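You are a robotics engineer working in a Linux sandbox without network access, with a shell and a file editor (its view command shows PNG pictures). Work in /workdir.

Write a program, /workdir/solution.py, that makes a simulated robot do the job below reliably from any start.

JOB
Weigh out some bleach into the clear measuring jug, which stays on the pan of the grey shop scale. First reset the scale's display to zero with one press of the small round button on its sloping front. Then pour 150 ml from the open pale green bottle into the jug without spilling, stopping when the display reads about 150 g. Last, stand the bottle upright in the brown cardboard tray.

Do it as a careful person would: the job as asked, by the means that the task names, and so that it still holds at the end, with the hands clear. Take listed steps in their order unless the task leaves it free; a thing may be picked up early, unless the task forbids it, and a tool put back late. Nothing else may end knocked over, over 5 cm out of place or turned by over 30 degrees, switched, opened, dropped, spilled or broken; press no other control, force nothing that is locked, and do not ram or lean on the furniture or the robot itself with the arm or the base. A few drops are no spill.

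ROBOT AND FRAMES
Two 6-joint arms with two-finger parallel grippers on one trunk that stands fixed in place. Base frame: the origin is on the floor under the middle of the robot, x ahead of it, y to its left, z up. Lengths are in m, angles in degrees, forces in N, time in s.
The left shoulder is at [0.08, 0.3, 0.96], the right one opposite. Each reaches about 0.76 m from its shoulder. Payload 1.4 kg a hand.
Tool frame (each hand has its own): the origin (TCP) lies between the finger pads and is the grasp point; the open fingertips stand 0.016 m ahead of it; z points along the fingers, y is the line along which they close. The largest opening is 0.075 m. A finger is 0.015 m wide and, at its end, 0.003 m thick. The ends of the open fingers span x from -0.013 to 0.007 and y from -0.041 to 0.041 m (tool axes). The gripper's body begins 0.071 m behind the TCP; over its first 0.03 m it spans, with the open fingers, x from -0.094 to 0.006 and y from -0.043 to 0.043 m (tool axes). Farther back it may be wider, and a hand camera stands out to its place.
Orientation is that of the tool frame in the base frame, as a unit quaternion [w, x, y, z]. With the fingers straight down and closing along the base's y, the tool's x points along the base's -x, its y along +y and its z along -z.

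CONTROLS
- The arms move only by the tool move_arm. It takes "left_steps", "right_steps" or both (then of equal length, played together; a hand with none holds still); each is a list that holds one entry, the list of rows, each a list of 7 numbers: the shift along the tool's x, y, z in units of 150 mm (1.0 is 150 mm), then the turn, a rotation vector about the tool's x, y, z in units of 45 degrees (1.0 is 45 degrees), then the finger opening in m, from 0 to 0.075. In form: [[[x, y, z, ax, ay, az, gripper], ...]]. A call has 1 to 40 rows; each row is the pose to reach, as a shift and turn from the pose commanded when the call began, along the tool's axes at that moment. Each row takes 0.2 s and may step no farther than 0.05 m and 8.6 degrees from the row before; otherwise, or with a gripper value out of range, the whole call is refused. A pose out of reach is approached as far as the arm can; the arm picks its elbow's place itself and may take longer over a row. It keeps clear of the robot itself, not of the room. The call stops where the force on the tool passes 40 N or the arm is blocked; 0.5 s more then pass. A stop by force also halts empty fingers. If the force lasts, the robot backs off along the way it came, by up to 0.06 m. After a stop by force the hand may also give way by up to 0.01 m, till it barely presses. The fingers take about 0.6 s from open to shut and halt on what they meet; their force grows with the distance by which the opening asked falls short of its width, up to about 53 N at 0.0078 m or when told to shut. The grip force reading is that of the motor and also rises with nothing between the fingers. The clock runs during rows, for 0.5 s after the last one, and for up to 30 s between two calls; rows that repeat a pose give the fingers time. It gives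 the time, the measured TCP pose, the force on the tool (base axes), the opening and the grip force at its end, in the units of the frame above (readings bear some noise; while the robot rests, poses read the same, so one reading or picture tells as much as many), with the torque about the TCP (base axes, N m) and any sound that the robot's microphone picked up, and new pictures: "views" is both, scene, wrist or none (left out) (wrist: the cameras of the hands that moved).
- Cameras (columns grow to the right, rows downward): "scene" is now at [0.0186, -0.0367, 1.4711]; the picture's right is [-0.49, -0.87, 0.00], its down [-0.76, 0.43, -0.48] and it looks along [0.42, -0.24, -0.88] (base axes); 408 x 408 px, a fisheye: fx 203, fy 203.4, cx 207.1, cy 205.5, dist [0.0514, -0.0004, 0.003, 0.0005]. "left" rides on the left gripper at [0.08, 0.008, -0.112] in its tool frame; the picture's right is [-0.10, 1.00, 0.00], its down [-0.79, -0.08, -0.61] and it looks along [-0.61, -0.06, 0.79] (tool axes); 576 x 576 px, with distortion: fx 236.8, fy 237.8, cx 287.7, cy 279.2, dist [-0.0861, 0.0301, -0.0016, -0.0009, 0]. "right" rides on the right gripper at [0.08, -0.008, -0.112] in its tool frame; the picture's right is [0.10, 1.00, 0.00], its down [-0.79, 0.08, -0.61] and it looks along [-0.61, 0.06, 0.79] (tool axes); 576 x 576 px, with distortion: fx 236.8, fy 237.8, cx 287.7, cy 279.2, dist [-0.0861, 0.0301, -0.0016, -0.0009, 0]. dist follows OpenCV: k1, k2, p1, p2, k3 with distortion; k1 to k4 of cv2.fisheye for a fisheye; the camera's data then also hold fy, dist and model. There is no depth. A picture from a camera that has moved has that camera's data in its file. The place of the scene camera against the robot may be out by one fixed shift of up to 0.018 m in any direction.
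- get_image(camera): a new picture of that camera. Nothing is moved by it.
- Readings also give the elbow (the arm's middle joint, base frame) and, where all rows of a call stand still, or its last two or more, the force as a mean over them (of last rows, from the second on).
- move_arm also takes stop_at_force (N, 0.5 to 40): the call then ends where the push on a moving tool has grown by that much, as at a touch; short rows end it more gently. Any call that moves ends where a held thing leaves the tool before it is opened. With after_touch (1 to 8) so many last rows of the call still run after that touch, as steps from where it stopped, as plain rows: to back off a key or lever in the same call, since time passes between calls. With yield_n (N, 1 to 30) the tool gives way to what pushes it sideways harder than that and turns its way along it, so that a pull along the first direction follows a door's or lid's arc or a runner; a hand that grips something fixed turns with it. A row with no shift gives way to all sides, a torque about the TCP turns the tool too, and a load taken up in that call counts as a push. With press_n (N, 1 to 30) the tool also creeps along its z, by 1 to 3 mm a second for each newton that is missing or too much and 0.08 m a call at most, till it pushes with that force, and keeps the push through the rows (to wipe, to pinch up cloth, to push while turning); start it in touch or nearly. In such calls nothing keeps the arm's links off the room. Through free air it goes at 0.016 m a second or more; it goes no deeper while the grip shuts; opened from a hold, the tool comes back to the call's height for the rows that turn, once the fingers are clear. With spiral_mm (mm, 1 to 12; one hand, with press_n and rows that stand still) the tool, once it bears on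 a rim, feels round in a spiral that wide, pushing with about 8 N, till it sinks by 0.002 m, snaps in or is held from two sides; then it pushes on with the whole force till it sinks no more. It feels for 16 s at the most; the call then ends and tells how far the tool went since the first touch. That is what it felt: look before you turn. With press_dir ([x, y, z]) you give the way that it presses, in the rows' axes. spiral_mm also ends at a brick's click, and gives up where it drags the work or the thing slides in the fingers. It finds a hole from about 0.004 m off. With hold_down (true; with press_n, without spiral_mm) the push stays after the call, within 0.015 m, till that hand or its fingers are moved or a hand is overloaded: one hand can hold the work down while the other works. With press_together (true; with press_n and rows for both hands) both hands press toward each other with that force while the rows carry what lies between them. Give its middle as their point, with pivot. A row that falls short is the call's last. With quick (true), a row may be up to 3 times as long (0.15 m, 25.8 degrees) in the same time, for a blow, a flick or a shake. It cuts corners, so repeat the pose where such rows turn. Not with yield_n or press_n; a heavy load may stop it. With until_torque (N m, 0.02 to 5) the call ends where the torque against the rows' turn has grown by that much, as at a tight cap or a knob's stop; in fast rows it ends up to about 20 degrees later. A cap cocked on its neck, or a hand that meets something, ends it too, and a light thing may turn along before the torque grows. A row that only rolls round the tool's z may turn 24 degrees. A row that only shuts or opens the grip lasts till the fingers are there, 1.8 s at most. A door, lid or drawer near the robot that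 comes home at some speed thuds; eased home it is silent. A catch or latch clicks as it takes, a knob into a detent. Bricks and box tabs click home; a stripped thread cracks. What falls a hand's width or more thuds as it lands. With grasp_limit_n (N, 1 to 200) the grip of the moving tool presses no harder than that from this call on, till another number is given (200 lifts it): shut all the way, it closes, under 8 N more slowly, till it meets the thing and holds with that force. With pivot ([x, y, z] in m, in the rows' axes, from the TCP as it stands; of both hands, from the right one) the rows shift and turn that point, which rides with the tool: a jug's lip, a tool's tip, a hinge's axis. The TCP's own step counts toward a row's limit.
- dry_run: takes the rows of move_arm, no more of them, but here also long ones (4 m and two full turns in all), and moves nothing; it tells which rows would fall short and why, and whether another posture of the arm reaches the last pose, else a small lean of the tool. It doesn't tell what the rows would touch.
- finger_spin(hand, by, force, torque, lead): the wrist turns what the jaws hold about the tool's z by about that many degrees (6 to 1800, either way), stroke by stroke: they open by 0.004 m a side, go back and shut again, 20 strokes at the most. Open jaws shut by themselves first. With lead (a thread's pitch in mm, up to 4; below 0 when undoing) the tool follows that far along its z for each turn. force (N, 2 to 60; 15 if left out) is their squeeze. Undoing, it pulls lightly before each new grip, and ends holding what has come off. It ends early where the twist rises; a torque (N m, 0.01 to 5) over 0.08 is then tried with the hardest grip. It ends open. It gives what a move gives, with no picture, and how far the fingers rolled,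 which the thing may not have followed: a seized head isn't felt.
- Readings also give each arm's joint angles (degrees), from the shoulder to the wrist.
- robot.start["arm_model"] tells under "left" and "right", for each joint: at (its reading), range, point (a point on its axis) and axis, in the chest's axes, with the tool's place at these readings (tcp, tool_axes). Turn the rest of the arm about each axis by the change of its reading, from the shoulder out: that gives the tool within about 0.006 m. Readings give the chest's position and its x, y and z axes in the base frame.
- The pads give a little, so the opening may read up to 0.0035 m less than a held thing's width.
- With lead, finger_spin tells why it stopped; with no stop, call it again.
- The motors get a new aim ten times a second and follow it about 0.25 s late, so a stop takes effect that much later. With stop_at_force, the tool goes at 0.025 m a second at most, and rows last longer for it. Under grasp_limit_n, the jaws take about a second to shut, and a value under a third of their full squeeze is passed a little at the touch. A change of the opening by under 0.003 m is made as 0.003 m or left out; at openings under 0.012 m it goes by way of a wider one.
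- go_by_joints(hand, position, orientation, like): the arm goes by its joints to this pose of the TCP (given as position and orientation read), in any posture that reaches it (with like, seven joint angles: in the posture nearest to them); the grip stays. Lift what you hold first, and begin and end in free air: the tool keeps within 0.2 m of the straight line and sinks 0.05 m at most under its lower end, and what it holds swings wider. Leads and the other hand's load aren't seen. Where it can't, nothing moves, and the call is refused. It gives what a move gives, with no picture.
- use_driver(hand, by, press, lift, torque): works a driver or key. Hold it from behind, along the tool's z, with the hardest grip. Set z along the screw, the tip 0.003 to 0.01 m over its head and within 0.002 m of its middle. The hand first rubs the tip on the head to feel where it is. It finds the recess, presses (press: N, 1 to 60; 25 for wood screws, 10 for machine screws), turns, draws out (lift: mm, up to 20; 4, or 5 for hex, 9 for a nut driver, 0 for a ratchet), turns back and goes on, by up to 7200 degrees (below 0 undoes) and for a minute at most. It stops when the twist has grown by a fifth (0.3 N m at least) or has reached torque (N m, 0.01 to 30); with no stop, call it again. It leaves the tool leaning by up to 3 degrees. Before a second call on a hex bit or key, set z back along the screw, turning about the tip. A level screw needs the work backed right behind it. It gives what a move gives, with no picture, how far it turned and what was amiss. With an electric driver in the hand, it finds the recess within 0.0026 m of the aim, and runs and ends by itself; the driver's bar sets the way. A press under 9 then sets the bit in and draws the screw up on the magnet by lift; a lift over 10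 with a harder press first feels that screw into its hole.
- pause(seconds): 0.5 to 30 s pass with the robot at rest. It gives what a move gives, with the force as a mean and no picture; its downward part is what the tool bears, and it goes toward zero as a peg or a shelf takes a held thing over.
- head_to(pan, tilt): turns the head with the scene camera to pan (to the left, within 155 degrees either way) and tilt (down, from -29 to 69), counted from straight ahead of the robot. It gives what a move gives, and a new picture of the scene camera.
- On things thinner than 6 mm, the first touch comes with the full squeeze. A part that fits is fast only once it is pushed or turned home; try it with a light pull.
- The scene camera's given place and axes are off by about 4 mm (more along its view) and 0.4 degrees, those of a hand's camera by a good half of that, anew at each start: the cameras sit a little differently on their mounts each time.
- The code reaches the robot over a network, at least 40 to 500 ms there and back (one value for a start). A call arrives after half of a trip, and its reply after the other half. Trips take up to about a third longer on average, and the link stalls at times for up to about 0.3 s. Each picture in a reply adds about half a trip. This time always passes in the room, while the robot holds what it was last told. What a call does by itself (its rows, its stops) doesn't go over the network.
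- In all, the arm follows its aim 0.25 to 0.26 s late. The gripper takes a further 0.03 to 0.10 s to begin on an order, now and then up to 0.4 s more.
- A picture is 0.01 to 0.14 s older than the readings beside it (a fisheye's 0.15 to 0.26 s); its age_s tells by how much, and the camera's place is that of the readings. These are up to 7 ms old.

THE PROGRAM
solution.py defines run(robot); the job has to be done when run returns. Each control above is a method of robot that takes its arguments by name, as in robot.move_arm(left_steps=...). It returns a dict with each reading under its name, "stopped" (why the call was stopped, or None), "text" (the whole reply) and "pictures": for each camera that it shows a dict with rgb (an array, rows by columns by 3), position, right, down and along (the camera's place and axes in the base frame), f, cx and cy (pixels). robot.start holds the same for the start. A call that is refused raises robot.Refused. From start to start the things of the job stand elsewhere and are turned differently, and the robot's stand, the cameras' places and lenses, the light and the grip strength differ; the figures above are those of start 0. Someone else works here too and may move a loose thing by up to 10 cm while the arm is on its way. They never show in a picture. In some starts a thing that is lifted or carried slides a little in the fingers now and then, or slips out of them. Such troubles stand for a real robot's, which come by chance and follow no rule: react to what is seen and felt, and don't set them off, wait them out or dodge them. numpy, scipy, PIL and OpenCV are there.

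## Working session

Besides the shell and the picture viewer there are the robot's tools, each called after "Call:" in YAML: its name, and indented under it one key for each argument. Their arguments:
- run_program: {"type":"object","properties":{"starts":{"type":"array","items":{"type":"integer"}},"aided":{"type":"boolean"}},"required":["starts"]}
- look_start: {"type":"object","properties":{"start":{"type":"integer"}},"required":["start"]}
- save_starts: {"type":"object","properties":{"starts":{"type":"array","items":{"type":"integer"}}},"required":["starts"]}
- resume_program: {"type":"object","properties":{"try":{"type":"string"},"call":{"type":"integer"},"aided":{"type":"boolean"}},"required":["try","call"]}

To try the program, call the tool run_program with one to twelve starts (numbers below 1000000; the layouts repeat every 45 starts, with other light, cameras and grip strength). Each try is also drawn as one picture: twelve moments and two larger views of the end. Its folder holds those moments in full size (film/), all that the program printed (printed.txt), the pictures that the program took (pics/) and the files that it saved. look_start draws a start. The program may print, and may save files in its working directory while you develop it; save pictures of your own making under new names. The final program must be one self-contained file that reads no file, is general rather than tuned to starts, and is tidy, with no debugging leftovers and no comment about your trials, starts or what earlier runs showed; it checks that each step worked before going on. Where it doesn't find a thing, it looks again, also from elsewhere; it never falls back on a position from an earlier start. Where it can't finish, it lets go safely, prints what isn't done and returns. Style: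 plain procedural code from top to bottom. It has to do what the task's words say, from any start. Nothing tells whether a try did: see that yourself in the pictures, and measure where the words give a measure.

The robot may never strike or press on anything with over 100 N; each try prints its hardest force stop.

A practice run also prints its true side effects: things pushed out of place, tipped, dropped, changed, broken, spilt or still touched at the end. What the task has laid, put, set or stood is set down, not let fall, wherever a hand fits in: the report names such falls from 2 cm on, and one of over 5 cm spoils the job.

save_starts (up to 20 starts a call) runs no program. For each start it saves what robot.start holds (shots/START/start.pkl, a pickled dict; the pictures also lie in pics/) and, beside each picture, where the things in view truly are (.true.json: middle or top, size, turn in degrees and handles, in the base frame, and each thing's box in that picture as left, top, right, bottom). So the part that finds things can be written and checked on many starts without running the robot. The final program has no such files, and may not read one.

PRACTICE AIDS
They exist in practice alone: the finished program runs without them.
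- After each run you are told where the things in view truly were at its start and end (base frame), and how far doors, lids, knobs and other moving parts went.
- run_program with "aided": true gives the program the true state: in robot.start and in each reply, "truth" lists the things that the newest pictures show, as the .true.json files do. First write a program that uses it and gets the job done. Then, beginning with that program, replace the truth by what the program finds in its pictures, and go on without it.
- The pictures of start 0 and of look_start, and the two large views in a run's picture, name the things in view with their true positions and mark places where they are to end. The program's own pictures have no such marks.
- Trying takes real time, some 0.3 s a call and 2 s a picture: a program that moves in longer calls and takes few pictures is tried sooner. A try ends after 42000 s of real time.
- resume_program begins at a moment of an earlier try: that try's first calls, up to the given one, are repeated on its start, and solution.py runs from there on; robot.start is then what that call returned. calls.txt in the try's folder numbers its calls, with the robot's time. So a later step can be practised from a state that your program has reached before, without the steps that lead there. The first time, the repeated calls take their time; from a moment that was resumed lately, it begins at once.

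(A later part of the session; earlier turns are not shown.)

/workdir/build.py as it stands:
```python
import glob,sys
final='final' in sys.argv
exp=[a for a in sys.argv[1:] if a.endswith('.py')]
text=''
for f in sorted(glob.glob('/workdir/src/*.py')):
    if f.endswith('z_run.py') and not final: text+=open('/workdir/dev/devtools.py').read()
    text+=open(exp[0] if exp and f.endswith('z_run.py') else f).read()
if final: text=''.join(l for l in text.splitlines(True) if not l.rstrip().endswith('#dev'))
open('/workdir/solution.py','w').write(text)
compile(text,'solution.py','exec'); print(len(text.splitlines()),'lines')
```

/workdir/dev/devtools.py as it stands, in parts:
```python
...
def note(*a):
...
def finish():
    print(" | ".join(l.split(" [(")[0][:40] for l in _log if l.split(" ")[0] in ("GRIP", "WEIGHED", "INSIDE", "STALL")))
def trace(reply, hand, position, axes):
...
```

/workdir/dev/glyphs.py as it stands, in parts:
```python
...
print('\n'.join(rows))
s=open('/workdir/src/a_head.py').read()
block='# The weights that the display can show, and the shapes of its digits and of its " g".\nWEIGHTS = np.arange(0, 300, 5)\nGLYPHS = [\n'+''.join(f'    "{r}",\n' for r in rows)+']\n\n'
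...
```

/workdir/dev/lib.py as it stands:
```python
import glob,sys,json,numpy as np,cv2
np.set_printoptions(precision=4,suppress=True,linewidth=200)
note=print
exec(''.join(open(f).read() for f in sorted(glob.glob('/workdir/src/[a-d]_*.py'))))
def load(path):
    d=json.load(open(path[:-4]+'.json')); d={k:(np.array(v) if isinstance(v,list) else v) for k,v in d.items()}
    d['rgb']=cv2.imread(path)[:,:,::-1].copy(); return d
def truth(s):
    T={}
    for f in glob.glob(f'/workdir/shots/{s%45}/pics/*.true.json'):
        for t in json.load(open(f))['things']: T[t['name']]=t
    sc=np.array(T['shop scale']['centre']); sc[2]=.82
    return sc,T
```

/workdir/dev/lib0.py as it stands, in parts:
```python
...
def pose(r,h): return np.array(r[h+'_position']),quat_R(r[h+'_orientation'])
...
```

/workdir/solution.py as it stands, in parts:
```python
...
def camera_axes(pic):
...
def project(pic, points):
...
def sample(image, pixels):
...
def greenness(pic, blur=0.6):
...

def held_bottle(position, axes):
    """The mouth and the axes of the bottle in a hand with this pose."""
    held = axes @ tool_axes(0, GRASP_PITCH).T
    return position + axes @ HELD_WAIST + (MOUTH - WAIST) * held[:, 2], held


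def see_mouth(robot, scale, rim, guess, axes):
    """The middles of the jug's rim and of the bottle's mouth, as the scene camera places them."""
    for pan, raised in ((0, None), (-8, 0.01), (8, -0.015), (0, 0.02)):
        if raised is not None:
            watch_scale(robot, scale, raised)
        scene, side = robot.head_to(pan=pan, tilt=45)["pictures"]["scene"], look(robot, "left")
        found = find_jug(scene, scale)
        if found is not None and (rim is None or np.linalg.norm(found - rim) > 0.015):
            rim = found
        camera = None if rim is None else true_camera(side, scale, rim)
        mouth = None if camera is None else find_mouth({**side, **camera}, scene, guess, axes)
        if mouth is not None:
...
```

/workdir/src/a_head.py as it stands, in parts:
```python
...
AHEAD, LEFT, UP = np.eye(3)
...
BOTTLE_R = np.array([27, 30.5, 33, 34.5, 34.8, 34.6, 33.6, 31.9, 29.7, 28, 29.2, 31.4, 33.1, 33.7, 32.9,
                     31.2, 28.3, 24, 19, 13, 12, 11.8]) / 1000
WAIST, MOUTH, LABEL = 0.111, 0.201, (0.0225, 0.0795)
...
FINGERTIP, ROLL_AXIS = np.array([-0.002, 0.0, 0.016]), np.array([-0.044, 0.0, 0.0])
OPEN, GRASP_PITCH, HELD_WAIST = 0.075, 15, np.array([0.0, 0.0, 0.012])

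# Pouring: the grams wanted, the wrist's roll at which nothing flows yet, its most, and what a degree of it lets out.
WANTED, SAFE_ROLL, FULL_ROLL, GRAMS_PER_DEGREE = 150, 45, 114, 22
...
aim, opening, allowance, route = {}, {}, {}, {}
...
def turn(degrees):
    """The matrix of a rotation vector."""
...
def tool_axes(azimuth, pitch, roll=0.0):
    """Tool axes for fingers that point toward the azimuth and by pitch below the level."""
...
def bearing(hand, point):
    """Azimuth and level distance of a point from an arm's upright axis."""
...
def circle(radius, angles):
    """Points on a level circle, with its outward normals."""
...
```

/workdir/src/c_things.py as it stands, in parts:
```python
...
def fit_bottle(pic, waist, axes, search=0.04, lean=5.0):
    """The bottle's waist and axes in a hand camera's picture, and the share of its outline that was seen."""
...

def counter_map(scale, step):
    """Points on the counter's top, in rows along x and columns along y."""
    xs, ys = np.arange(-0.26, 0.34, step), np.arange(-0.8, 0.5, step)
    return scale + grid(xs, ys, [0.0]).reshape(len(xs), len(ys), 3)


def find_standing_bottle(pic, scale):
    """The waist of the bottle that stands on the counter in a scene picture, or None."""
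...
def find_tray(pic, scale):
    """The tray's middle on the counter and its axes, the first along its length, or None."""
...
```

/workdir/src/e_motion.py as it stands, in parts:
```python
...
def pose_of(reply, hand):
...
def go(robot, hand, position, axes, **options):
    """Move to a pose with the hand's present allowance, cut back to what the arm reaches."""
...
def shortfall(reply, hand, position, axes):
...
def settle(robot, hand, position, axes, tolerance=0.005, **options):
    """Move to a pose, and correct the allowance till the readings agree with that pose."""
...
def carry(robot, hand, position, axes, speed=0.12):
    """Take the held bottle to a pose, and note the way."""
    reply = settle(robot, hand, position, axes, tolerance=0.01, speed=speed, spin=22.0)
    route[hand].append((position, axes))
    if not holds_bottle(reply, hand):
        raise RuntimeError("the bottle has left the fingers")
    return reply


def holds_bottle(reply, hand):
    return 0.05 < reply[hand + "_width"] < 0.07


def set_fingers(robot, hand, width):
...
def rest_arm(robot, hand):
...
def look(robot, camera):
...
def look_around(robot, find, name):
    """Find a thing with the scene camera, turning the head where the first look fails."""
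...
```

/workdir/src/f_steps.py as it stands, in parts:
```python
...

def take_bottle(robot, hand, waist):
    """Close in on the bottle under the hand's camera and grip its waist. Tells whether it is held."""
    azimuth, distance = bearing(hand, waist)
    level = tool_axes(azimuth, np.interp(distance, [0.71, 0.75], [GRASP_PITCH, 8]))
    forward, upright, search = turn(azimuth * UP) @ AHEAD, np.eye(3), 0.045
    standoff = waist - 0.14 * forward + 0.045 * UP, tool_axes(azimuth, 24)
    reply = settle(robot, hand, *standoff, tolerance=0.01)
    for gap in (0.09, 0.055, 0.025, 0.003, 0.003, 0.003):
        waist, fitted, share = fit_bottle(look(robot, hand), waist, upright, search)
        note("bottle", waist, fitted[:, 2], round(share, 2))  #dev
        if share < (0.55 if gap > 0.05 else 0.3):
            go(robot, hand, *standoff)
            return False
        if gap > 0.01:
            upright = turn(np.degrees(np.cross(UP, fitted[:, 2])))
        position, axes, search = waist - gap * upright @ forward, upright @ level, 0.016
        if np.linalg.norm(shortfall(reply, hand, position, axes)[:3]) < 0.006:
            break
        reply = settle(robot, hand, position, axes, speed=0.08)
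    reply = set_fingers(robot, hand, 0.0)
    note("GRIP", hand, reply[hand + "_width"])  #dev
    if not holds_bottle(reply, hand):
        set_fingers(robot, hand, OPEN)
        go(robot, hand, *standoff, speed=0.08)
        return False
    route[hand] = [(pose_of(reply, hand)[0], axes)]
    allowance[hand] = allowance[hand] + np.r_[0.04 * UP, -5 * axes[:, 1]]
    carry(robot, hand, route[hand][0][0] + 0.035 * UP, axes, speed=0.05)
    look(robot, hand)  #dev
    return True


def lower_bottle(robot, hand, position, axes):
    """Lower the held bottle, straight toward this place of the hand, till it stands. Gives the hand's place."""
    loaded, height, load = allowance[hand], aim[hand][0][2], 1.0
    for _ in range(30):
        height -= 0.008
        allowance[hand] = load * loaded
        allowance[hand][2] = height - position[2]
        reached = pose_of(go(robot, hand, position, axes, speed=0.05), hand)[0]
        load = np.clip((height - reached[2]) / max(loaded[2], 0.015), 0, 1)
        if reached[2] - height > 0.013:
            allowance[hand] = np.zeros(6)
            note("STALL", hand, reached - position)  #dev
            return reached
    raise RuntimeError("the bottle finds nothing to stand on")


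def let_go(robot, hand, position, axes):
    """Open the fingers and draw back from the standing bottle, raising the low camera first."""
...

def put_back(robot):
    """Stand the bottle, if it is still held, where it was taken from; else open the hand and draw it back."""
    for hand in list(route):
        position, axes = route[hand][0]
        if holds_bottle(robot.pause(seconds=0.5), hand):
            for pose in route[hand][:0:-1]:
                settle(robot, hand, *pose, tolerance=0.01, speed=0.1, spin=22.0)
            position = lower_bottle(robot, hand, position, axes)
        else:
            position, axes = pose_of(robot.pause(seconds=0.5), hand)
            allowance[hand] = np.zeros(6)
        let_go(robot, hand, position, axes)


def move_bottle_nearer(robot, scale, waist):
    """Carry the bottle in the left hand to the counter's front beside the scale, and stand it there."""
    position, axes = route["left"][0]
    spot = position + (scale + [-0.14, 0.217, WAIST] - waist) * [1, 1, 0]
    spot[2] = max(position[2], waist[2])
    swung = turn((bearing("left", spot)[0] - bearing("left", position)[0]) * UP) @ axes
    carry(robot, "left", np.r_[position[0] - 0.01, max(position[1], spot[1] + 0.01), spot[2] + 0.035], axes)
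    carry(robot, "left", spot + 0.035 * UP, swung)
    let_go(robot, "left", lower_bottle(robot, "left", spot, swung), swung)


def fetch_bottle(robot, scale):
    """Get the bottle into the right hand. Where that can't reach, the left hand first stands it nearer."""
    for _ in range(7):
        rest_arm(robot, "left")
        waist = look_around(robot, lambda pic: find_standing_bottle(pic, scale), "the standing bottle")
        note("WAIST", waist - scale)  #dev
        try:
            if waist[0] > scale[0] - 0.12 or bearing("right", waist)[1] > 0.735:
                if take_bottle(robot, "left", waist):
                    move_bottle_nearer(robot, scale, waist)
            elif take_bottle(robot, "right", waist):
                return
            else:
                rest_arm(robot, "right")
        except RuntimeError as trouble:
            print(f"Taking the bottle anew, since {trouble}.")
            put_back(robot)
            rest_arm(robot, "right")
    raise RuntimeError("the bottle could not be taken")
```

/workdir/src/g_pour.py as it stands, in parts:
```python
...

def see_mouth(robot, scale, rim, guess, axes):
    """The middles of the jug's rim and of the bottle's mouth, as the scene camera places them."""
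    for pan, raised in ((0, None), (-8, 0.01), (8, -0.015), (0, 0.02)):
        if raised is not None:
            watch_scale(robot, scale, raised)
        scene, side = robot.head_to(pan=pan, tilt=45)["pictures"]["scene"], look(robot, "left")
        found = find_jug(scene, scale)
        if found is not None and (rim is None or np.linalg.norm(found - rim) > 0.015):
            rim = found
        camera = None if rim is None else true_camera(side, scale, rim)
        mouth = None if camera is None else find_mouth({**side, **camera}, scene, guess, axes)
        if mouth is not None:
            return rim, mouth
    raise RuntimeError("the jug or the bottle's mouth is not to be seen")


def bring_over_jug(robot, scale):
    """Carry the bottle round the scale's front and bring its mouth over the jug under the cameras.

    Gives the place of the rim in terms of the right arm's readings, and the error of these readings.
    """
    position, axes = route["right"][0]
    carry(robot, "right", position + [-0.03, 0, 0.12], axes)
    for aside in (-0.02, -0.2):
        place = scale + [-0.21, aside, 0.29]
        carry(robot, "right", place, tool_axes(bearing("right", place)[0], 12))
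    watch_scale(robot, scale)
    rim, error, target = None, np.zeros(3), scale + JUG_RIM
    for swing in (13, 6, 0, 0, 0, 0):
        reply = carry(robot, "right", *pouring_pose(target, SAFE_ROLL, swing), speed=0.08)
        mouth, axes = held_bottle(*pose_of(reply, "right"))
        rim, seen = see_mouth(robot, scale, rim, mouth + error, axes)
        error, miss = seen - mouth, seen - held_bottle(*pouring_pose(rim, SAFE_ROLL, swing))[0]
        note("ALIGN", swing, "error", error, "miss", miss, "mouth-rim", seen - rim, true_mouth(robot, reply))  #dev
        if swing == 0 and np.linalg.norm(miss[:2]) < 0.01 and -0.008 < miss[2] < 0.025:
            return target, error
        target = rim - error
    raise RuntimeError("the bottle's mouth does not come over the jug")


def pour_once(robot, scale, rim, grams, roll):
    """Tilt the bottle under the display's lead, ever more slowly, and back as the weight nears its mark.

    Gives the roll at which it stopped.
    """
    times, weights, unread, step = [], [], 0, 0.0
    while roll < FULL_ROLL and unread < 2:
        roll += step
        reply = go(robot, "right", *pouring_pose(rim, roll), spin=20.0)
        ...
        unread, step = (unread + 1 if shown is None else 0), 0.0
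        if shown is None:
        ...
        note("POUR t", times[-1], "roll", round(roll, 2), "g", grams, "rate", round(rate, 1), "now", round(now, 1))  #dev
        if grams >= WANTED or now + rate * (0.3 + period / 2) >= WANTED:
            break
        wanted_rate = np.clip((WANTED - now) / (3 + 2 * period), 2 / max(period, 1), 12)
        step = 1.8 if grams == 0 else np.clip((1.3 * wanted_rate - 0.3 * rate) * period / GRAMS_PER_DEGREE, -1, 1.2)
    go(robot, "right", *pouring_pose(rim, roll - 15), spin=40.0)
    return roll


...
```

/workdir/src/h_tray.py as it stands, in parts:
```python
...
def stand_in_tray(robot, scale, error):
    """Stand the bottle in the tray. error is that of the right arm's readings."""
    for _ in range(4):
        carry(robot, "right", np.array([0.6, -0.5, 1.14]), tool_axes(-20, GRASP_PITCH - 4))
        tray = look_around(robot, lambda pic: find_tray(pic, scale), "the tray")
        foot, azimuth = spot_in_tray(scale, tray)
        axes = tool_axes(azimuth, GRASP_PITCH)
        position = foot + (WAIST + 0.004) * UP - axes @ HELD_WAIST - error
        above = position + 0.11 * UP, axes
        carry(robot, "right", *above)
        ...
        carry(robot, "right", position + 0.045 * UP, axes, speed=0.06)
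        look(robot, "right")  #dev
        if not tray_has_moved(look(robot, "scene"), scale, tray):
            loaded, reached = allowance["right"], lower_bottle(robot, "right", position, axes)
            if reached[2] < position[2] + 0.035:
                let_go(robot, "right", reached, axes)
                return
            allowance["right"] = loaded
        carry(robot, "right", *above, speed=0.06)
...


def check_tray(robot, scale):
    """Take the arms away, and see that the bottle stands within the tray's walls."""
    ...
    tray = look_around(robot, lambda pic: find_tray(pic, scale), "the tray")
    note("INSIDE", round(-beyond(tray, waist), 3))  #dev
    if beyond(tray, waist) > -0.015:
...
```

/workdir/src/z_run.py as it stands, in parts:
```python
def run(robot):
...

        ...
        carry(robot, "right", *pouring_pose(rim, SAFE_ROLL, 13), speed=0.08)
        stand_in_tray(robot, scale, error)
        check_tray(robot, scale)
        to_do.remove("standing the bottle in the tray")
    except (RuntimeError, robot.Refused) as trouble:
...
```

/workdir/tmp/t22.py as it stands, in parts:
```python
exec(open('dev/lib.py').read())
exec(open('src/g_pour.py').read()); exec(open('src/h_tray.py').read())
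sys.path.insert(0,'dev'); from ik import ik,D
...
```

```bash
cd /workdir && grep -h "right_position" runs/005_start2/printed.txt | head -3 | cut -c1-300; grep -n "get_image" runs/005_start2/solution.py | head -5; python3 - <<'EOF'
import re
def sub(path, old, new):
    s=open(path).read(); assert s.count(old)==1,(path,old,s.count(old)); open(path,'w').write(s.replace(old,new))
sub('src/a_head.py','OPEN, GRASP_PITCH, HELD_WAIST = 0.075, 15, np.array([0.0, 0.0, 0.012])\n',
'''
# Gripping: the opening, how far the fingers point down, and how far the bottle may slide before it is taken anew.
OPEN, GRASP_PITCH, MOST_SLIDE = 0.075, 15, 0.016
''')
sub('src/c_things.py','def counter_map(scale, step):','''def held_bottle(position, axes):
    """The mouth and the axes of the bottle whose waist is in a hand with this pose."""
    held = axes @ tool_axes(0, GRASP_PITCH).T
    return position + (MOUTH - WAIST) * held[:, 2], held


def slide_in_hand(pic, position, axes):
    """How far the bottle has slid down in a hand with this pose, from the upper edge of its label."""
    heights = LABEL[1] - WAIST + np.arange(0.03, -0.065, -0.001)
    front = circle(BOTTLE_R.max(), np.radians(np.arange(150, 211, 5)))[0] + heights[:, None, None] * UP
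    pixels = project(pic, position + front @ held_bottle(position, axes)[1].T)
    green = np.median(sample(np.clip(greenness(pic), 0, 0.14), pixels), axis=1)
    label = np.minimum.accumulate(np.where(np.maximum.accumulate(green) > 0.08, green, 1)) < 0.05
    return LABEL[1] - WAIST - heights[np.argmax(label) if label.any() else -1]


def counter_map(scale, step):''')
EOF
cat > tmp/t25.py <<'EOF'
exec(open('dev/lib.py').read())
def toolpose(pic,hand):
    s=1 if hand=='left' else -1
    C=np.array([[-0.10*s,1,0],[-0.79,-0.08*s,-0.61],[-0.61,-0.06*s,0.79]])
    U,_,V=np.linalg.svd(C); C=U@V
    R=camera_axes(pic).T@C
    return pic['position']-R@[.08,.008*s,-.112],R
import matplotlib; matplotlib.use('Agg'); import matplotlib.pyplot as plt
for d in sorted(glob.glob("runs/01[45]_start*")):
    fs=sorted(glob.glob(f'{d}/pics/*_left.png')+glob.glob(f'{d}/pics/*_right.png')); out=[]
    for f in fs:
        hand='left' if 'left' in f else 'right'
        pic=load(f); g=(greenness(pic)>.1).mean()
        if g<.05 or '000_' in f: continue
        p,R=toolpose(pic,hand)
        out.append(f"{f.split('/')[-1][:5]}:{slide_in_hand(pic,p,R)*1000:.0f}")
    print(d[5:],' '.join(out))
EOF
sed -i '/matplotlib/d' tmp/t25.py; python3 tmp/t25.py
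```

```text
right_position: [0.3972, -0.2995, 0.8841]
right_position: [0.3972, -0.2995, 0.8841]
right_position: [0.3616, -0.2997, 0.9514]
48:    r=robot.get_image(camera='right'); print(r['text'])
014_start0 046_l:5 049_l:3 054_l:3 094_r:3 097_r:2 102_r:2 245_r:1
014_start14 043_l:8 046_l:7 051_l:23 084_r:5 087_r:1 092_r:9 200_r:3
014_start18 044_l:6 046_l:4 051_l:5 090_r:3 095_r:18 251_r:13
014_start20 044_l:7 046_l:6 051_l:7 087_r:8 090_r:5 096_r:5 208_r:2
014_start21 044_l:8 047_l:7 052_l:7 087_r:6 090_r:4 095_r:5 203_r:5
014_start25 045_l:9 047_l:3 052_l:3 087_r:9 091_r:2 096_r:2 210_r:2
014_start3 043_l:6 045_l:5 050_l:5 088_r:7 091_r:3 096_r:4 214_r:3
014_start5 044_l:8 047_l:7 052_l:7 089_r:7 092_r:5 097_r:5 212_r:4
014_start7 043_r:5 046_r:3 051_r:3 161_r:2
014_start8 041_l:8 044_l:5 050_l:47 077_r:8 080_r:5 085_r:6 198_r:-1
015_start14 011_l:8 013_l:6 016_l:3 017_l:3 022_l:4 028_l:4 035_l:4 044_l:4 073_l:12 075_l:7 079_l:4 084_l:1 089_l:1 096_l:2 103_l:2 111_l:2 139_l:9 142_l:8 144_l:3 147_l:0 151_l:0 157_l:4 164_l:4 171_l:4 197_l:19 199_l:19 202_l:17 203_l:17 207_l:18 213_l:18 219_l:18 226_l:18 254_l:28 256_l:29 258_l:32 260_l:33 265_l:33 270_l:33 276_l:33 283_l:50 310_l:0 312_l:-3 313_l:-3 317_l:-3 322_l:-3 328_l:-3 335_l:-3 363_l:-6 365_l:-15 366_l:-15 371_l:-14 376_l:-14 382_l:-14 389_l:-10
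015_start20 014_l:9 017_l:6 020_l:2 025_l:3 031_l:3 038_l:3 046_l:5 078_l:8 082_l:2 083_l:2 088_l:2 094_l:2 101_l:4 109_l:3 141_l:6 143_l:2 146_l:-4 150_l:-3 156_l:-3 163_l:-3 170_l:-2 198_l:17 200_l:18 203_l:16 204_l:16 208_l:16 214_l:16 220_l:16 227_l:16 254_l:28 256_l:28 259_l:33 260_l:33 264_l:33 270_l:33 276_l:33 283_l:33 313_l:1 316_l:-8 317_l:-8 321_l:-8 326_l:-8 332_l:-8 340_l:-5 367_l:-8 369_l:-18 374_l:-19 378_l:-19 385_l:-19 390_l:-17 398_l:-16
```

```bash
cd /workdir && python3 - <<'EOF'
def sub(path, old, new):
    s=open(path).read(); assert s.count(old)==1,(path,old,s.count(old)); open(path,'w').write(s.replace(old,new))
sub('src/c_things.py','''    label = np.minimum.accumulate(np.where(np.maximum.accumulate(green) > 0.08, green, 1)) < 0.05
''','''    label = (np.maximum.accumulate(green) > 0.08) & (green < 0.05)
''')
sub('src/e_motion.py','''    reply = settle(robot, hand, position, axes, tolerance=0.01, speed=speed, spin=22.0)
    route[hand].append((position, axes))
''','''    route[hand].append((position, axes))
    reply = settle(robot, hand, position, axes, tolerance=0.01, speed=speed, spin=22.0)
''')
sub('src/e_motion.py','''    return 0.05 < reply[hand + "_width"] < 0.07
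''','''    return reply[hand + "_width"] > 0.012


def see_slide(robot, hand):
    reply = robot.get_image(camera=hand)
    note("SLIDE", hand, round(slide_in_hand(reply["pictures"][hand], *pose_of(reply, hand)), 3), reply[hand + "_width"])  #dev
    return slide_in_hand(reply["pictures"][hand], *pose_of(reply, hand))


def check_grip(robot, hand):
    if see_slide(robot, hand) > MOST_SLIDE:
        raise RuntimeError("the bottle has slid in the fingers")
''')
s=open('src/f_steps.py').read()
a=s.index('def take_bottle'); b=s.index('def lower_bottle')
s=s[:a]+'''def take_bottle(robot, hand, waist):
    """Close in on the bottle under the hand's camera, grip its waist and lift it a little."""
    azimuth, distance = bearing(hand, waist)
    level = tool_axes(azimuth, np.interp(distance, [0.705, 0.745], [GRASP_PITCH, 8]))
    forward, upright, search = turn(azimuth * UP) @ AHEAD, np.eye(3), 0.045
    standoff = waist - 0.14 * forward + 0.045 * UP, tool_axes(azimuth, 24)
    reply = settle(robot, hand, *standoff, tolerance=0.01)
    for gap in (0.09, 0.055, 0.025, -0.004, -0.004, -0.004):
        waist, fitted, share = fit_bottle(look(robot, hand), waist, upright, search)
        note("bottle", waist, fitted[:, 2], round(share, 2), ((waist - pose_of(reply, hand)[0]) @ pose_of(reply, hand)[1] * 1000).round())  #dev
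        if share < (0.55 if gap > 0.05 else 0.3):
            go(robot, hand, *standoff, speed=0.08)
            raise RuntimeError("the bottle is not where it stood")
        if gap > 0:
            upright = turn(np.degrees(np.cross(UP, fitted[:, 2])))
        position, axes, search = waist - gap * upright @ forward, upright @ level, 0.016
        if gap < 0 and np.linalg.norm(shortfall(reply, hand, position, axes)[:3]) < 0.006:
            break
        reply = settle(robot, hand, position, axes, speed=0.08)
    reply = set_fingers(robot, hand, 0.0)
    note("GRIP", hand, reply[hand + "_width"])  #dev
    route[hand] = [(pose_of(reply, hand)[0], axes)]
    if reply[hand + "_width"] < 0.045:
        raise RuntimeError("the fingers have missed the bottle's waist")
    allowance[hand] = allowance[hand] + np.r_[0.04 * UP, -5 * axes[:, 1]]
    carry(robot, hand, route[hand][0][0] + 0.035 * UP, axes, speed=0.05)
    check_grip(robot, hand)


'''+s[b:]
a=s.index('def put_back'); b=s.index('def move_bottle_nearer')
s=s[:a]+'''def put_back(robot):
    """Stand the bottle, if it is still held, where it was taken from; else open the hand and draw it back."""
    for hand in list(route):
        position, axes = route[hand][0]
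        reply = robot.pause(seconds=0.5)
        if holds_bottle(reply, hand):
            if hand == "right":
                rest_arm(robot, "left")
            raised = max(see_slide(robot, hand), 0) * UP
            for place, turned in route[hand][-2:0:-1]:
                settle(robot, hand, place + raised, turned, tolerance=0.01, speed=0.1, spin=22.0)
            position = lower_bottle(robot, hand, position + raised, axes)
        else:
            (position, axes), allowance[hand] = pose_of(reply, hand), np.zeros(6)
        let_go(robot, hand, position, axes)


'''+s[b:]
s=s[:s.index('def fetch_bottle')]
open('src/f_steps.py','w').write(s)

s=open('src/g_pour.py').read()
a=s.index('def held_bottle'); b=s.index('def see_mouth')
s=s[:a]+s[b:]
open('src/g_pour.py','w').write(s)
sub('src/g_pour.py','''    carry(robot, "right", position + [-0.03, 0, 0.12], axes)
''','''    carry(robot, "right", position + [-0.03, 0, 0.12], axes)
    check_grip(robot, "right")
''')
sub('src/g_pour.py','''        mouth, axes = held_bottle(*pose_of(reply, "right"))
''','''        check_grip(robot, "right")
        mouth, axes = held_bottle(*pose_of(reply, "right"))
''')
sub('src/g_pour.py','''def pour_once(''','''def fetch_bottle(robot, scale):
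    """Get the bottle over the jug in the right hand. Where that can't reach, the left hand first stands it nearer."""
    for _ in range(10):
        rest_arm(robot, "left")
        waist = look_around(robot, lambda pic: find_standing_bottle(pic, scale), "the standing bottle")
        note("WAIST", waist - scale)  #dev
        hand = "left" if waist[0] > scale[0] - 0.12 or bearing("right", waist)[1] > 0.73 else "right"
        try:
            take_bottle(robot, hand, waist)
            if hand == "right":
                return bring_over_jug(robot, scale)
            move_bottle_nearer(robot, scale, waist)
        except RuntimeError as trouble:
            print(f"Taking the bottle anew, since {trouble}.")
            put_back(robot)
            rest_arm(robot, hand)
    raise RuntimeError("the bottle could not be brought over the jug")


def pour_once(''')
sub('src/g_pour.py','''        if grams >= WANTED or now + rate * (0.3 + period / 2) >= WANTED:
            break
        wanted_rate = np.clip((WANTED - now) / (3 + 2 * period), 2 / max(period, 1), 12)
        step = 1.8 if grams == 0 else np.clip((1.3 * wanted_rate - 0.3 * rate) * period / GRAMS_PER_DEGREE, -1, 1.2)
''','''        if grams >= WANTED or now + rate * (0.2 + period / 2) >= WANTED:
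            break
        wanted_rate = np.clip((WANTED - now) / (5 + 2 * period), 2 / max(period, 1), 12)
        step = 1.8 if grams == 0 else np.clip((1.6 * wanted_rate - 0.6 * rate) * period / GRAMS_PER_DEGREE, -1, 1.2)
''')
sub('src/h_tray.py','''    """Stand the bottle in the tray. error is that of the right arm's readings."""''','''    """Stand the bottle in the tray, and give the tray. error is that of the right arm's readings."""''')
sub('src/h_tray.py','''        position = foot + (WAIST + 0.004) * UP - axes @ HELD_WAIST - error
''','''        position = foot + (WAIST + see_slide(robot, "right")) * UP - error
''')
sub('src/h_tray.py','''        look(robot, "right")  #dev
''','''        see_slide(robot, "right")  #dev
''')
sub('src/h_tray.py','''                let_go(robot, "right", reached, axes)
                return
''','''                let_go(robot, "right", reached, axes)
                return tray
''')
sub('src/h_tray.py','def check_tray(robot, scale):','def check_tray(robot, scale, tray):')
sub('src/h_tray.py','''    tray = look_around(robot, lambda pic: find_tray(pic, scale), "the tray")
    note("INSIDE"''','''    note("INSIDE"''')
sub('src/z_run.py','''        fetch_bottle(robot, scale)
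        rim, error = bring_over_jug(robot, scale)
''','''        rim, error = fetch_bottle(robot, scale)
''')
sub('src/z_run.py','''        stand_in_tray(robot, scale, error)
        check_tray(robot, scale)
''','''        tray = stand_in_tray(robot, scale, error)
        check_tray(robot, scale, tray)
''')
sub('dev/devtools.py','''("GRIP", "WEIGHED", "INSIDE", "STALL")))''','''("GRIP", "WEIGHED", "INSIDE")), "slides", [round(1000 * float(l.split()[2])) for l in _log if l.startswith("SLIDE")])''')
EOF
python3 build.py; grep -h "ALIGN 0" runs/014_start*/log.txt | cut -c1-125; cat > tmp/t27.py <<'EOF'
exec(open('dev/lib.py').read())
for sx,sy in ((.64,.05),(.64,0),(.69,0),(.69,-.05),(.69,-.1)):
    print(sx,sy,bearing('right',np.array([sx-.14,sy+.217,.93])))
EOF
python3 tmp/t27.py; grep -h WAIST runs/014_start*/log.txt runs/013_start*/log.txt| tr '\n' ' '; grep -c CLAMP runs/01[34]*/log.txt
```

```text
987 lines
ALIGN 0 error [-0.004 -0.011  0.004] miss [ 0.003  0.002 -0.002] mouth-rim [ 0.009 -0.022  0.123] [('bottle', [0.711, -0.174,
ALIGN 0 error [0.018 0.006 0.004] miss [0.006 0.003 0.005] mouth-rim [ 0.014 -0.02   0.131] [('bottle', [0.658, -0.179, 1.126
ALIGN 0 error [-0.008 -0.017 -0.006] miss [ 0.012 -0.003 -0.009] mouth-rim [ 0.024 -0.024  0.116] [('bottle', [0.677, -0.071,
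ALIGN 0 error [-0.008 -0.017 -0.006] miss [-0.001 -0.002  0.006] mouth-rim [ 0.011 -0.023  0.132] [('bottle', [0.666, -0.07, 
ALIGN 0 error [ 0.034 -0.006 -0.024] miss [0.007 0.006 0.   ] mouth-rim [ 0.018 -0.016  0.125] [('bottle', [0.673, -0.02, 1.1
ALIGN 0 error [ 0.023 -0.009 -0.014] miss [ 0.003 -0.001 -0.004] mouth-rim [ 0.011 -0.024  0.122] [('bottle', [0.654, -0.181,
ALIGN 0 error [-0.001 -0.011 -0.003] miss [ 0.02  -0.006 -0.003] mouth-rim [ 0.03  -0.029  0.123] [('bottle', [0.68, -0.133, 
ALIGN 0 error [-0.002 -0.01  -0.003] miss [-0.     0.001  0.004] mouth-rim [ 0.01  -0.021  0.13 ] [('bottle', [0.662, -0.125,
ALIGN 0 error [-0.01  -0.019 -0.005] miss [ 0.008  0.002 -0.002] mouth-rim [ 0.018 -0.021  0.124] [('bottle', [0.683, -0.126,
ALIGN 0 error [ 0.003 -0.01  -0.022] miss [ 0.014 -0.001 -0.017] mouth-rim [ 0.023 -0.024  0.108] [('bottle', [0.733, -0.073,
ALIGN 0 error [ 0.003 -0.007 -0.02 ] miss [0.    0.004 0.004] mouth-rim [ 0.009 -0.019  0.129] [('bottle', [0.721, -0.068, 1.
ALIGN 0 error [0.    0.017 0.011] miss [ 0.002  0.007 -0.003] mouth-rim [ 0.013 -0.016  0.123] [('bottle', [0.665, -0.125, 1.
ALIGN 0 error [-0.005 -0.018 -0.01 ] miss [ 0.012 -0.004 -0.003] mouth-rim [ 0.02  -0.028  0.122] [('bottle', [0.736, -0.077,
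ALIGN 0 error [-0.006 -0.014 -0.009] miss [0.    0.004 0.   ] mouth-rim [ 0.008 -0.019  0.125] [('bottle', [0.726, -0.071, 1.
0.64 0.05 (np.float64(52.18803257860903), np.float64(0.7176970112798297))
0.64 0 (np.float64(49.60009566626328), np.float64(0.6788880614652169))
0.69 0 (np.float64(46.53586444603931), np.float64(0.7123124314512558))
0.69 -0.05 (np.float64(43.62325047752234), np.float64(0.6768965947617109))
0.69 -0.1 (np.float64(40.39846147854909), np.float64(0.6434197696682935))
WAIST [0.046 0.274 0.111] WAIST [-0.138  0.216  0.111] WAIST [-0.058  0.294  0.111] WAIST [-0.132  0.22   0.111] WAIST [-0.136  0.318  0.111] WAIST [-0.13   0.216  0.111] WAIST [-0.09   0.318  0.111] WAIST [-0.134  0.22   0.111] WAIST [-0.104  0.232  0.111] WAIST [-0.136  0.214  0.111] WAIST [-0.054  0.286  0.111] WAIST [-0.134  0.218  0.111] WAIST [-0.048  0.218  0.111] WAIST [-0.132  0.216  0.111] WAIST [0.034 0.234 0.111] WAIST [-0.136  0.216  0.111] WAIST [-0.128  0.242  0.111] WAIST [-0.044  0.302  0.111] WAIST [-0.142  0.226  0.111] WAIST [-0.098  0.314  0.111] WAIST [-0.136  0.216  0.111] WAIST [0.044 0.28  0.111] WAIST [-0.134  0.218  0.111] WAIST [0.092 0.228 0.111] WAIST [-0.15   0.212  0.111] runs/013_start17/log.txt:0
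runs/013_start2/log.txt:0
runs/013_start33/log.txt:0
runs/014_start0/log.txt:0
runs/014_start14/log.txt:0
runs/014_start18/log.txt:0
runs/014_start20/log.txt:0
runs/014_start21/log.txt:0
runs/014_start25/log.txt:0
runs/014_start3/log.txt:0
runs/014_start5/log.txt:0
runs/014_start7/log.txt:0
runs/014_start8/log.txt:1
```

```bash
cd /workdir && sed -i 's/bearing("right", waist)\[1\] > 0.73 else/bearing("right", waist)[1] > 0.735 else/' src/g_pour.py && python3 build.py && python3 -m pyflakes solution.py 2>&1 | head
```

```text
987 lines
python3.13: No module named pyflakes
```

Call:
run_program:
  starts: [8,14,18,32,34,28]
  aided: true

```text
start 8: the program crashed; ended at 60 s after 41 calls; force stops 0; side effects: bleach is still touched; picture: runs/016_start8/film.png
truly, at the start (base frame, m): shop scale tare button middle [0.546, -0.06, 0.884], slid to -0.0 (shut 0.0, open 0.002); yellow-stickered bleach bottle middle [0.641, 0.303, 0.92], turned 148.0 degrees; measuring jug middle [0.675, 0.0, 0.997], turned 0.0 degrees; bleach tray middle [0.786, -0.405, 0.85], turned -71.0 degrees; shop scale middle [0.69, 0.0, 1.03], turned -90.0 degrees
truly, at the end (base frame, m): shop scale tare button middle [0.546, -0.06, 0.884], slid to -0.0 (shut 0.0, open 0.002); yellow-stickered bleach bottle middle [0.642, 0.304, 0.962], turned 148.0 degrees; measuring jug middle [0.675, 0.0, 0.997], turned 0.0 degrees; tray top [0.786, -0.405, 0.824], turned -71.0 degrees; shop scale middle [0.69, 0.0, 1.03], turned -90.0 degrees
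truly, parts that move: shop scale tare button slides from 0 (shut) to 2 (open) mm: -0 at the start, -0 to 1.4 on the way, -0 at the end
Traceback (most recent call last):
  File "solution.py", line 969, in run
    rim, error = fetch_bottle(robot, scale)
                 ~~~~~~~~~~~~^^^^^^^^^^^^^^
  File "solution.py", line 817, in fetch_bottle
    take_bottle(robot, hand, waist)
    ~~~~~~~~~~~^^^^^^^^^^^^^^^^^^^^
  File "solution.py", line 699, in take_bottle
    check_grip(robot, hand)
    ~~~~~~~~~~^^^^^^^^^^^^^
  File "solution.py", line 569, in check_grip
    if see_slide(robot, hand) > MOST_SLIDE:
       ~~~~~~~~~^^^^^^^^^^^^^
  File "solution.py", line 564, in see_slide
    note("SLIDE", hand, round(slide_in_hand(reply["pictures"][hand], *pose_of(reply, hand)), 3), reply[hand + "_width"])  #dev
                                                                      ~~~~~~~^^^^^^^^^^^^^
  File "solution.py", line 500, in pose_of
    w, x, y, z = reply[hand + "_orientation"]
                 ~~~~~^^^^^^^^^^^^^^^^^^^^^^^
KeyError: 'left_orientation'

start 14: the program crashed; ended at 63 s after 45 calls; force stops 0; side effects: bleach is still touched; picture: runs/016_start14/film.png
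truly, at the start (base frame, m): yellow-stickered bleach bottle middle [0.578, 0.193, 0.92], turned -105.0 degrees; measuring jug middle [0.625, -0.1, 0.997], turned 0.0 degrees; bleach tray middle [0.601, -0.525, 0.85], turned 88.0 degrees; shop scale middle [0.64, -0.1, 1.03], turned -90.0 degrees; bleach cap middle [0.8, 0.17, 0.83], turned 0.0 degrees
truly, at the end (base frame, m): shop scale tare button middle [0.496, -0.16, 0.884], slid to -0.0 (shut 0.0, open 0.002); yellow-stickered bleach bottle middle [0.575, 0.194, 0.962], turned -105.0 degrees; measuring jug middle [0.625, -0.1, 0.997], turned 0.0 degrees; shop scale middle [0.64, -0.1, 1.03], turned -90.0 degrees
truly, parts that move: shop scale tare button slides from 0 (shut) to 2 (open) mm: -0 at the start, -0 to 2 on the way, -0 at the end
Traceback (most recent call last):
  File "solution.py", line 969, in run
    rim, error = fetch_bottle(robot, scale)
                 ~~~~~~~~~~~~^^^^^^^^^^^^^^
  File "solution.py", line 817, in fetch_bottle
    take_bottle(robot, hand, waist)
    ~~~~~~~~~~~^^^^^^^^^^^^^^^^^^^^
  File "solution.py", line 699, in take_bottle
    check_grip(robot, hand)
    ~~~~~~~~~~^^^^^^^^^^^^^
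  File "solution.py", line 569, in check_grip
    if see_slide(robot, hand) > MOST_SLIDE:
       ~~~~~~~~~^^^^^^^^^^^^^
  File "solution.py", line 564, in see_slide
    note("SLIDE", hand, round(slide_in_hand(reply["pictures"][hand], *pose_of(reply, hand)), 3), reply[hand + "_width"])  #dev
                                                                      ~~~~~~~^^^^^^^^^^^^^
  File "solution.py", line 500, in pose_of
    w, x, y, z = reply[hand + "_orientation"]
                 ~~~~~^^^^^^^^^^^^^^^^^^^^^^^
KeyError: 'left_orientation'

start 18: the program crashed; ended at 56 s after 43 calls; force stops 0; side effects: bleach is still touched; picture: runs/016_start18/film.png
truly, at the start (base frame, m): shop scale tare button middle [0.496, -0.06, 0.884], slid to -0.0 (shut 0.0, open 0.002); yellow-stickered bleach bottle middle [0.502, 0.318, 0.92], turned -169.0 degrees; measuring jug middle [0.625, 0.0, 0.997], turned 0.0 degrees; tray top [0.701, -0.391, 0.824], turned -77.0 degrees; bleach tray middle [0.701, -0.391, 0.85], turned -77.0 degrees; shop scale middle [0.64, 0.0, 1.03], turned -90.0 degrees; right grey cupboard door middle [0.457, -0.399, 0.451], turned to 0.0 degrees (shut 0.0, open 108.0)
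truly, at the end (base frame, m): shop scale tare button middle [0.496, -0.06, 0.884], slid to -0.0 (shut 0.0, open 0.002); yellow-stickered bleach bottle middle [0.499, 0.319, 0.959], turned -169.0 degrees; measuring jug middle [0.625, 0.0, 0.997], turned 0.0 degrees; tray top [0.701, -0.391, 0.824], turned -77.0 degrees; shop scale middle [0.64, 0.0, 1.03], turned -90.0 degrees; bleach tray middle [0.701, -0.391, 0.85], turned -77.0 degrees
truly, parts that move: shop scale tare button slides from 0 (shut) to 2 (open) mm: -0 at the start, -0 to 1.5 on the way, -0 at the end; right grey cupboard door turns from 0 (shut) to 108 (open) degrees: 0 at the start, 0 to 0 on the way, 0 at the end
Traceback (most recent call last):
  File "solution.py", line 969, in run
    rim, error = fetch_bottle(robot, scale)
                 ~~~~~~~~~~~~^^^^^^^^^^^^^^
  File "solution.py", line 817, in fetch_bottle
    take_bottle(robot, hand, waist)
    ~~~~~~~~~~~^^^^^^^^^^^^^^^^^^^^
  File "solution.py", line 699, in take_bottle
    check_grip(robot, hand)
    ~~~~~~~~~~^^^^^^^^^^^^^
  File "solution.py", line 569, in check_grip
    if see_slide(robot, hand) > MOST_SLIDE:
       ~~~~~~~~~^^^^^^^^^^^^^
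  File "solution.py", line 564, in see_slide
    note("SLIDE", hand, round(slide_in_hand(reply["pictures"][hand], *pose_of(reply, hand)), 3), reply[hand + "_width"])  #dev
                                                                      ~~~~~~~^^^^^^^^^^^^^
  File "solution.py", line 500, in pose_of
    w, x, y, z = reply[hand + "_orientation"]
                 ~~~~~^^^^^^^^^^^^^^^^^^^^^^^
KeyError: 'left_orientation'

start 32: the program crashed; ended at 80 s after 45 calls; force stops 0; side effects: bleach is still touched; picture: runs/016_start32/film.png
truly, at the start (base frame, m): yellow-stickered bleach bottle middle [0.773, 0.168, 0.92], turned 105.0 degrees; measuring jug middle [0.675, -0.1, 0.997], turned 0.0 degrees; bleach tray middle [0.682, -0.496, 0.85], turned -141.0 degrees; shop scale middle [0.69, -0.1, 1.03], turned -90.0 degrees
truly, at the end (base frame, m): shop scale tare button middle [0.546, -0.16, 0.884], slid to -0.0 (shut 0.0, open 0.002); yellow-stickered bleach bottle middle [0.79, 0.157, 0.921], turned 87.0 degrees; measuring jug middle [0.675, -0.1, 0.997], turned 0.0 degrees; shop scale middle [0.69, -0.1, 1.03], turned -90.0 degrees
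truly, parts that move: shop scale tare button slides from 0 (shut) to 2 (open) mm: -0 at the start, -0 to 1.9 on the way, -0 at the end
Taking the bottle anew, since the left arm stopped: stopped in row 4 (left hand): the held thing left the tool; the commanded pose is now the measured one.
Traceback (most recent call last):
  File "solution.py", line 817, in fetch_bottle
    take_bottle(robot, hand, waist)
    ~~~~~~~~~~~^^^^^^^^^^^^^^^^^^^^
  File "solution.py", line 698, in take_bottle
    carry(robot, hand, route[hand][0][0] + 0.035 * UP, axes, speed=0.05)
    ~~~~~^^^^^^^^^^^^^^^^^^^^^^^^^^^^^^^^^^^^^^^^^^^^^^^^^^^^^^^^^^^^^^^
  File "solution.py", line 552, in carry
    reply = settle(robot, hand, position, axes, tolerance=0.01, speed=speed, spin=22.0)
  File "solution.py", line 545, in settle
    reply = go(robot, hand, position, axes, speed=0.05)
  File "solution.py", line 529, in go
    return command(robot, hand, position + allowance[hand][:3], axes, **options)
  File "solution.py", line 517, in command
    raise RuntimeError(f"the {hand} arm stopped: {trouble}")
RuntimeError: the left arm stopped: stopped in row 4 (left hand): the held thing left the tool; the commanded pose is now the measured one

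During handling of the above exception, another exception occurred:

Traceback (most recent call last):
  File "solution.py", line 969, in run
    rim, error = fetch_bottle(robot, scale)
                 ~~~~~~~~~~~~^^^^^^^^^^^^^^
  File "solution.py", line 823, in fetch_bottle
    put_back(robot)
    ~~~~~~~~^^^^^^^
  File "solution.py", line 737, in put_back
    raised = max(see_slide(robot, hand), 0) * UP
                 ~~~~~~~~~^^^^^^^^^^^^^
  File "solution.py", line 564, in see_slide
    note("SLIDE", hand, round(slide_in_hand(reply["pictures"][hand], *pose_of(reply, hand)), 3), reply[hand + "_width"])  #dev
                                                                      ~~~~~~~^^^^^^^^^^^^^
  File "solution.py", line 500, in pose_of
    w, x, y, z = reply[hand + "_orientation"]
                 ~~~~~^^^^^^^^^^^^^^^^^^^^^^^
KeyError: 'left_orientation'

start 34: the program crashed; ended at 59 s after 44 calls; force stops 0; side effects: bleach is still touched; picture: runs/016_start34/film.png
truly, at the start (base frame, m): shop scale tare button middle [0.496, -0.01, 0.884], slid to -0.0 (shut 0.0, open 0.002); yellow-stickered bleach bottle middle [0.539, 0.333, 0.92], turned -98.0 degrees; measuring jug middle [0.625, 0.05, 0.997], turned 0.0 degrees; tray top [0.704, -0.373, 0.824], turned 27.0 degrees; bleach tray middle [0.704, -0.373, 0.85], turned 27.0 degrees; shop scale middle [0.64, 0.05, 1.03], turned -90.0 degrees; right grey cupboard door middle [0.457, -0.349, 0.451], turned to 0.0 degrees (shut 0.0, open 108.0)
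truly, at the end (base frame, m): shop scale tare button middle [0.496, -0.01, 0.884], slid to -0.0 (shut 0.0, open 0.002); yellow-stickered bleach bottle middle [0.536, 0.333, 0.961], turned -98.0 degrees; measuring jug middle [0.625, 0.05, 0.997], turned 0.0 degrees; tray top [0.704, -0.373, 0.824], turned 27.0 degrees; shop scale middle [0.64, 0.05, 1.03], turned -90.0 degrees; bleach tray middle [0.704, -0.373, 0.85], turned 27.0 degrees
truly, parts that move: shop scale tare button slides from 0 (shut) to 2 (open) mm: -0 at the start, -0 to 1.9 on the way, -0 at the end; right grey cupboard door turns from 0 (shut) to 108 (open) degrees: 0 at the start, 0 to 0 on the way, 0 at the end
Traceback (most recent call last):
  File "solution.py", line 969, in run
    rim, error = fetch_bottle(robot, scale)
                 ~~~~~~~~~~~~^^^^^^^^^^^^^^
  File "solution.py", line 817, in fetch_bottle
    take_bottle(robot, hand, waist)
    ~~~~~~~~~~~^^^^^^^^^^^^^^^^^^^^
  File "solution.py", line 699, in take_bottle
    check_grip(robot, hand)
    ~~~~~~~~~~^^^^^^^^^^^^^
  File "solution.py", line 569, in check_grip
    if see_slide(robot, hand) > MOST_SLIDE:
       ~~~~~~~~~^^^^^^^^^^^^^
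  File "solution.py", line 564, in see_slide
    note("SLIDE", hand, round(slide_in_hand(reply["pictures"][hand], *pose_of(reply, hand)), 3), reply[hand + "_width"])  #dev
                                                                      ~~~~~~~^^^^^^^^^^^^^
  File "solution.py", line 500, in pose_of
    w, x, y, z = reply[hand + "_orientation"]
                 ~~~~~^^^^^^^^^^^^^^^^^^^^^^^
KeyError: 'left_orientation'

start 28: the program crashed; ended at 56 s after 42 calls; force stops 0; side effects: bleach is still touched; picture: runs/016_start28/film.png
truly, at the start (base frame, m): shop scale tare button middle [0.496, -0.11, 0.884], slid to -0.0 (shut 0.0, open 0.002); yellow-stickered bleach bottle middle [0.509, 0.205, 0.92], turned 145.0 degrees; measuring jug middle [0.625, -0.05, 0.997], turned 0.0 degrees; tray top [0.727, -0.402, 0.824], turned -110.0 degrees; bleach tray middle [0.727, -0.402, 0.85], turned -110.0 degrees; shop scale middle [0.64, -0.05, 1.03], turned -90.0 degrees
truly, at the end (base frame, m): yellow-stickered bleach bottle middle [0.508, 0.206, 0.957], turned 145.0 degrees; measuring jug middle [0.625, -0.05, 0.997], turned 0.0 degrees; tray top [0.727, -0.402, 0.824], turned -110.0 degrees; shop scale middle [0.64, -0.05, 1.03], turned -90.0 degrees; bleach cap middle [0.8, 0.22, 0.83], turned 0.0 degrees
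truly, parts that move: shop scale tare button slides from 0 (shut) to 2 (open) mm: -0 at the start, -0 to 0.9 on the way, -0 at the end
Traceback (most recent call last):
  File "solution.py", line 969, in run
    rim, error = fetch_bottle(robot, scale)
                 ~~~~~~~~~~~~^^^^^^^^^^^^^^
  File "solution.py", line 817, in fetch_bottle
    take_bottle(robot, hand, waist)
    ~~~~~~~~~~~^^^^^^^^^^^^^^^^^^^^
  File "solution.py", line 699, in take_bottle
    check_grip(robot, hand)
    ~~~~~~~~~~^^^^^^^^^^^^^
  File "solution.py", line 569, in check_grip
    if see_slide(robot, hand) > MOST_SLIDE:
       ~~~~~~~~~^^^^^^^^^^^^^
  File "solution.py", line 564, in see_slide
    note("SLIDE", hand, round(slide_in_hand(reply["pictures"][hand], *pose_of(reply, hand)), 3), reply[hand + "_width"])  #dev
                                                                      ~~~~~~~^^^^^^^^^^^^^
  File "solution.py", line 500, in pose_of
    w, x, y, z = reply[hand + "_orientation"]
                 ~~~~~^^^^^^^^^^^^^^^^^^^^^^^
KeyError: 'right_orientation'
```

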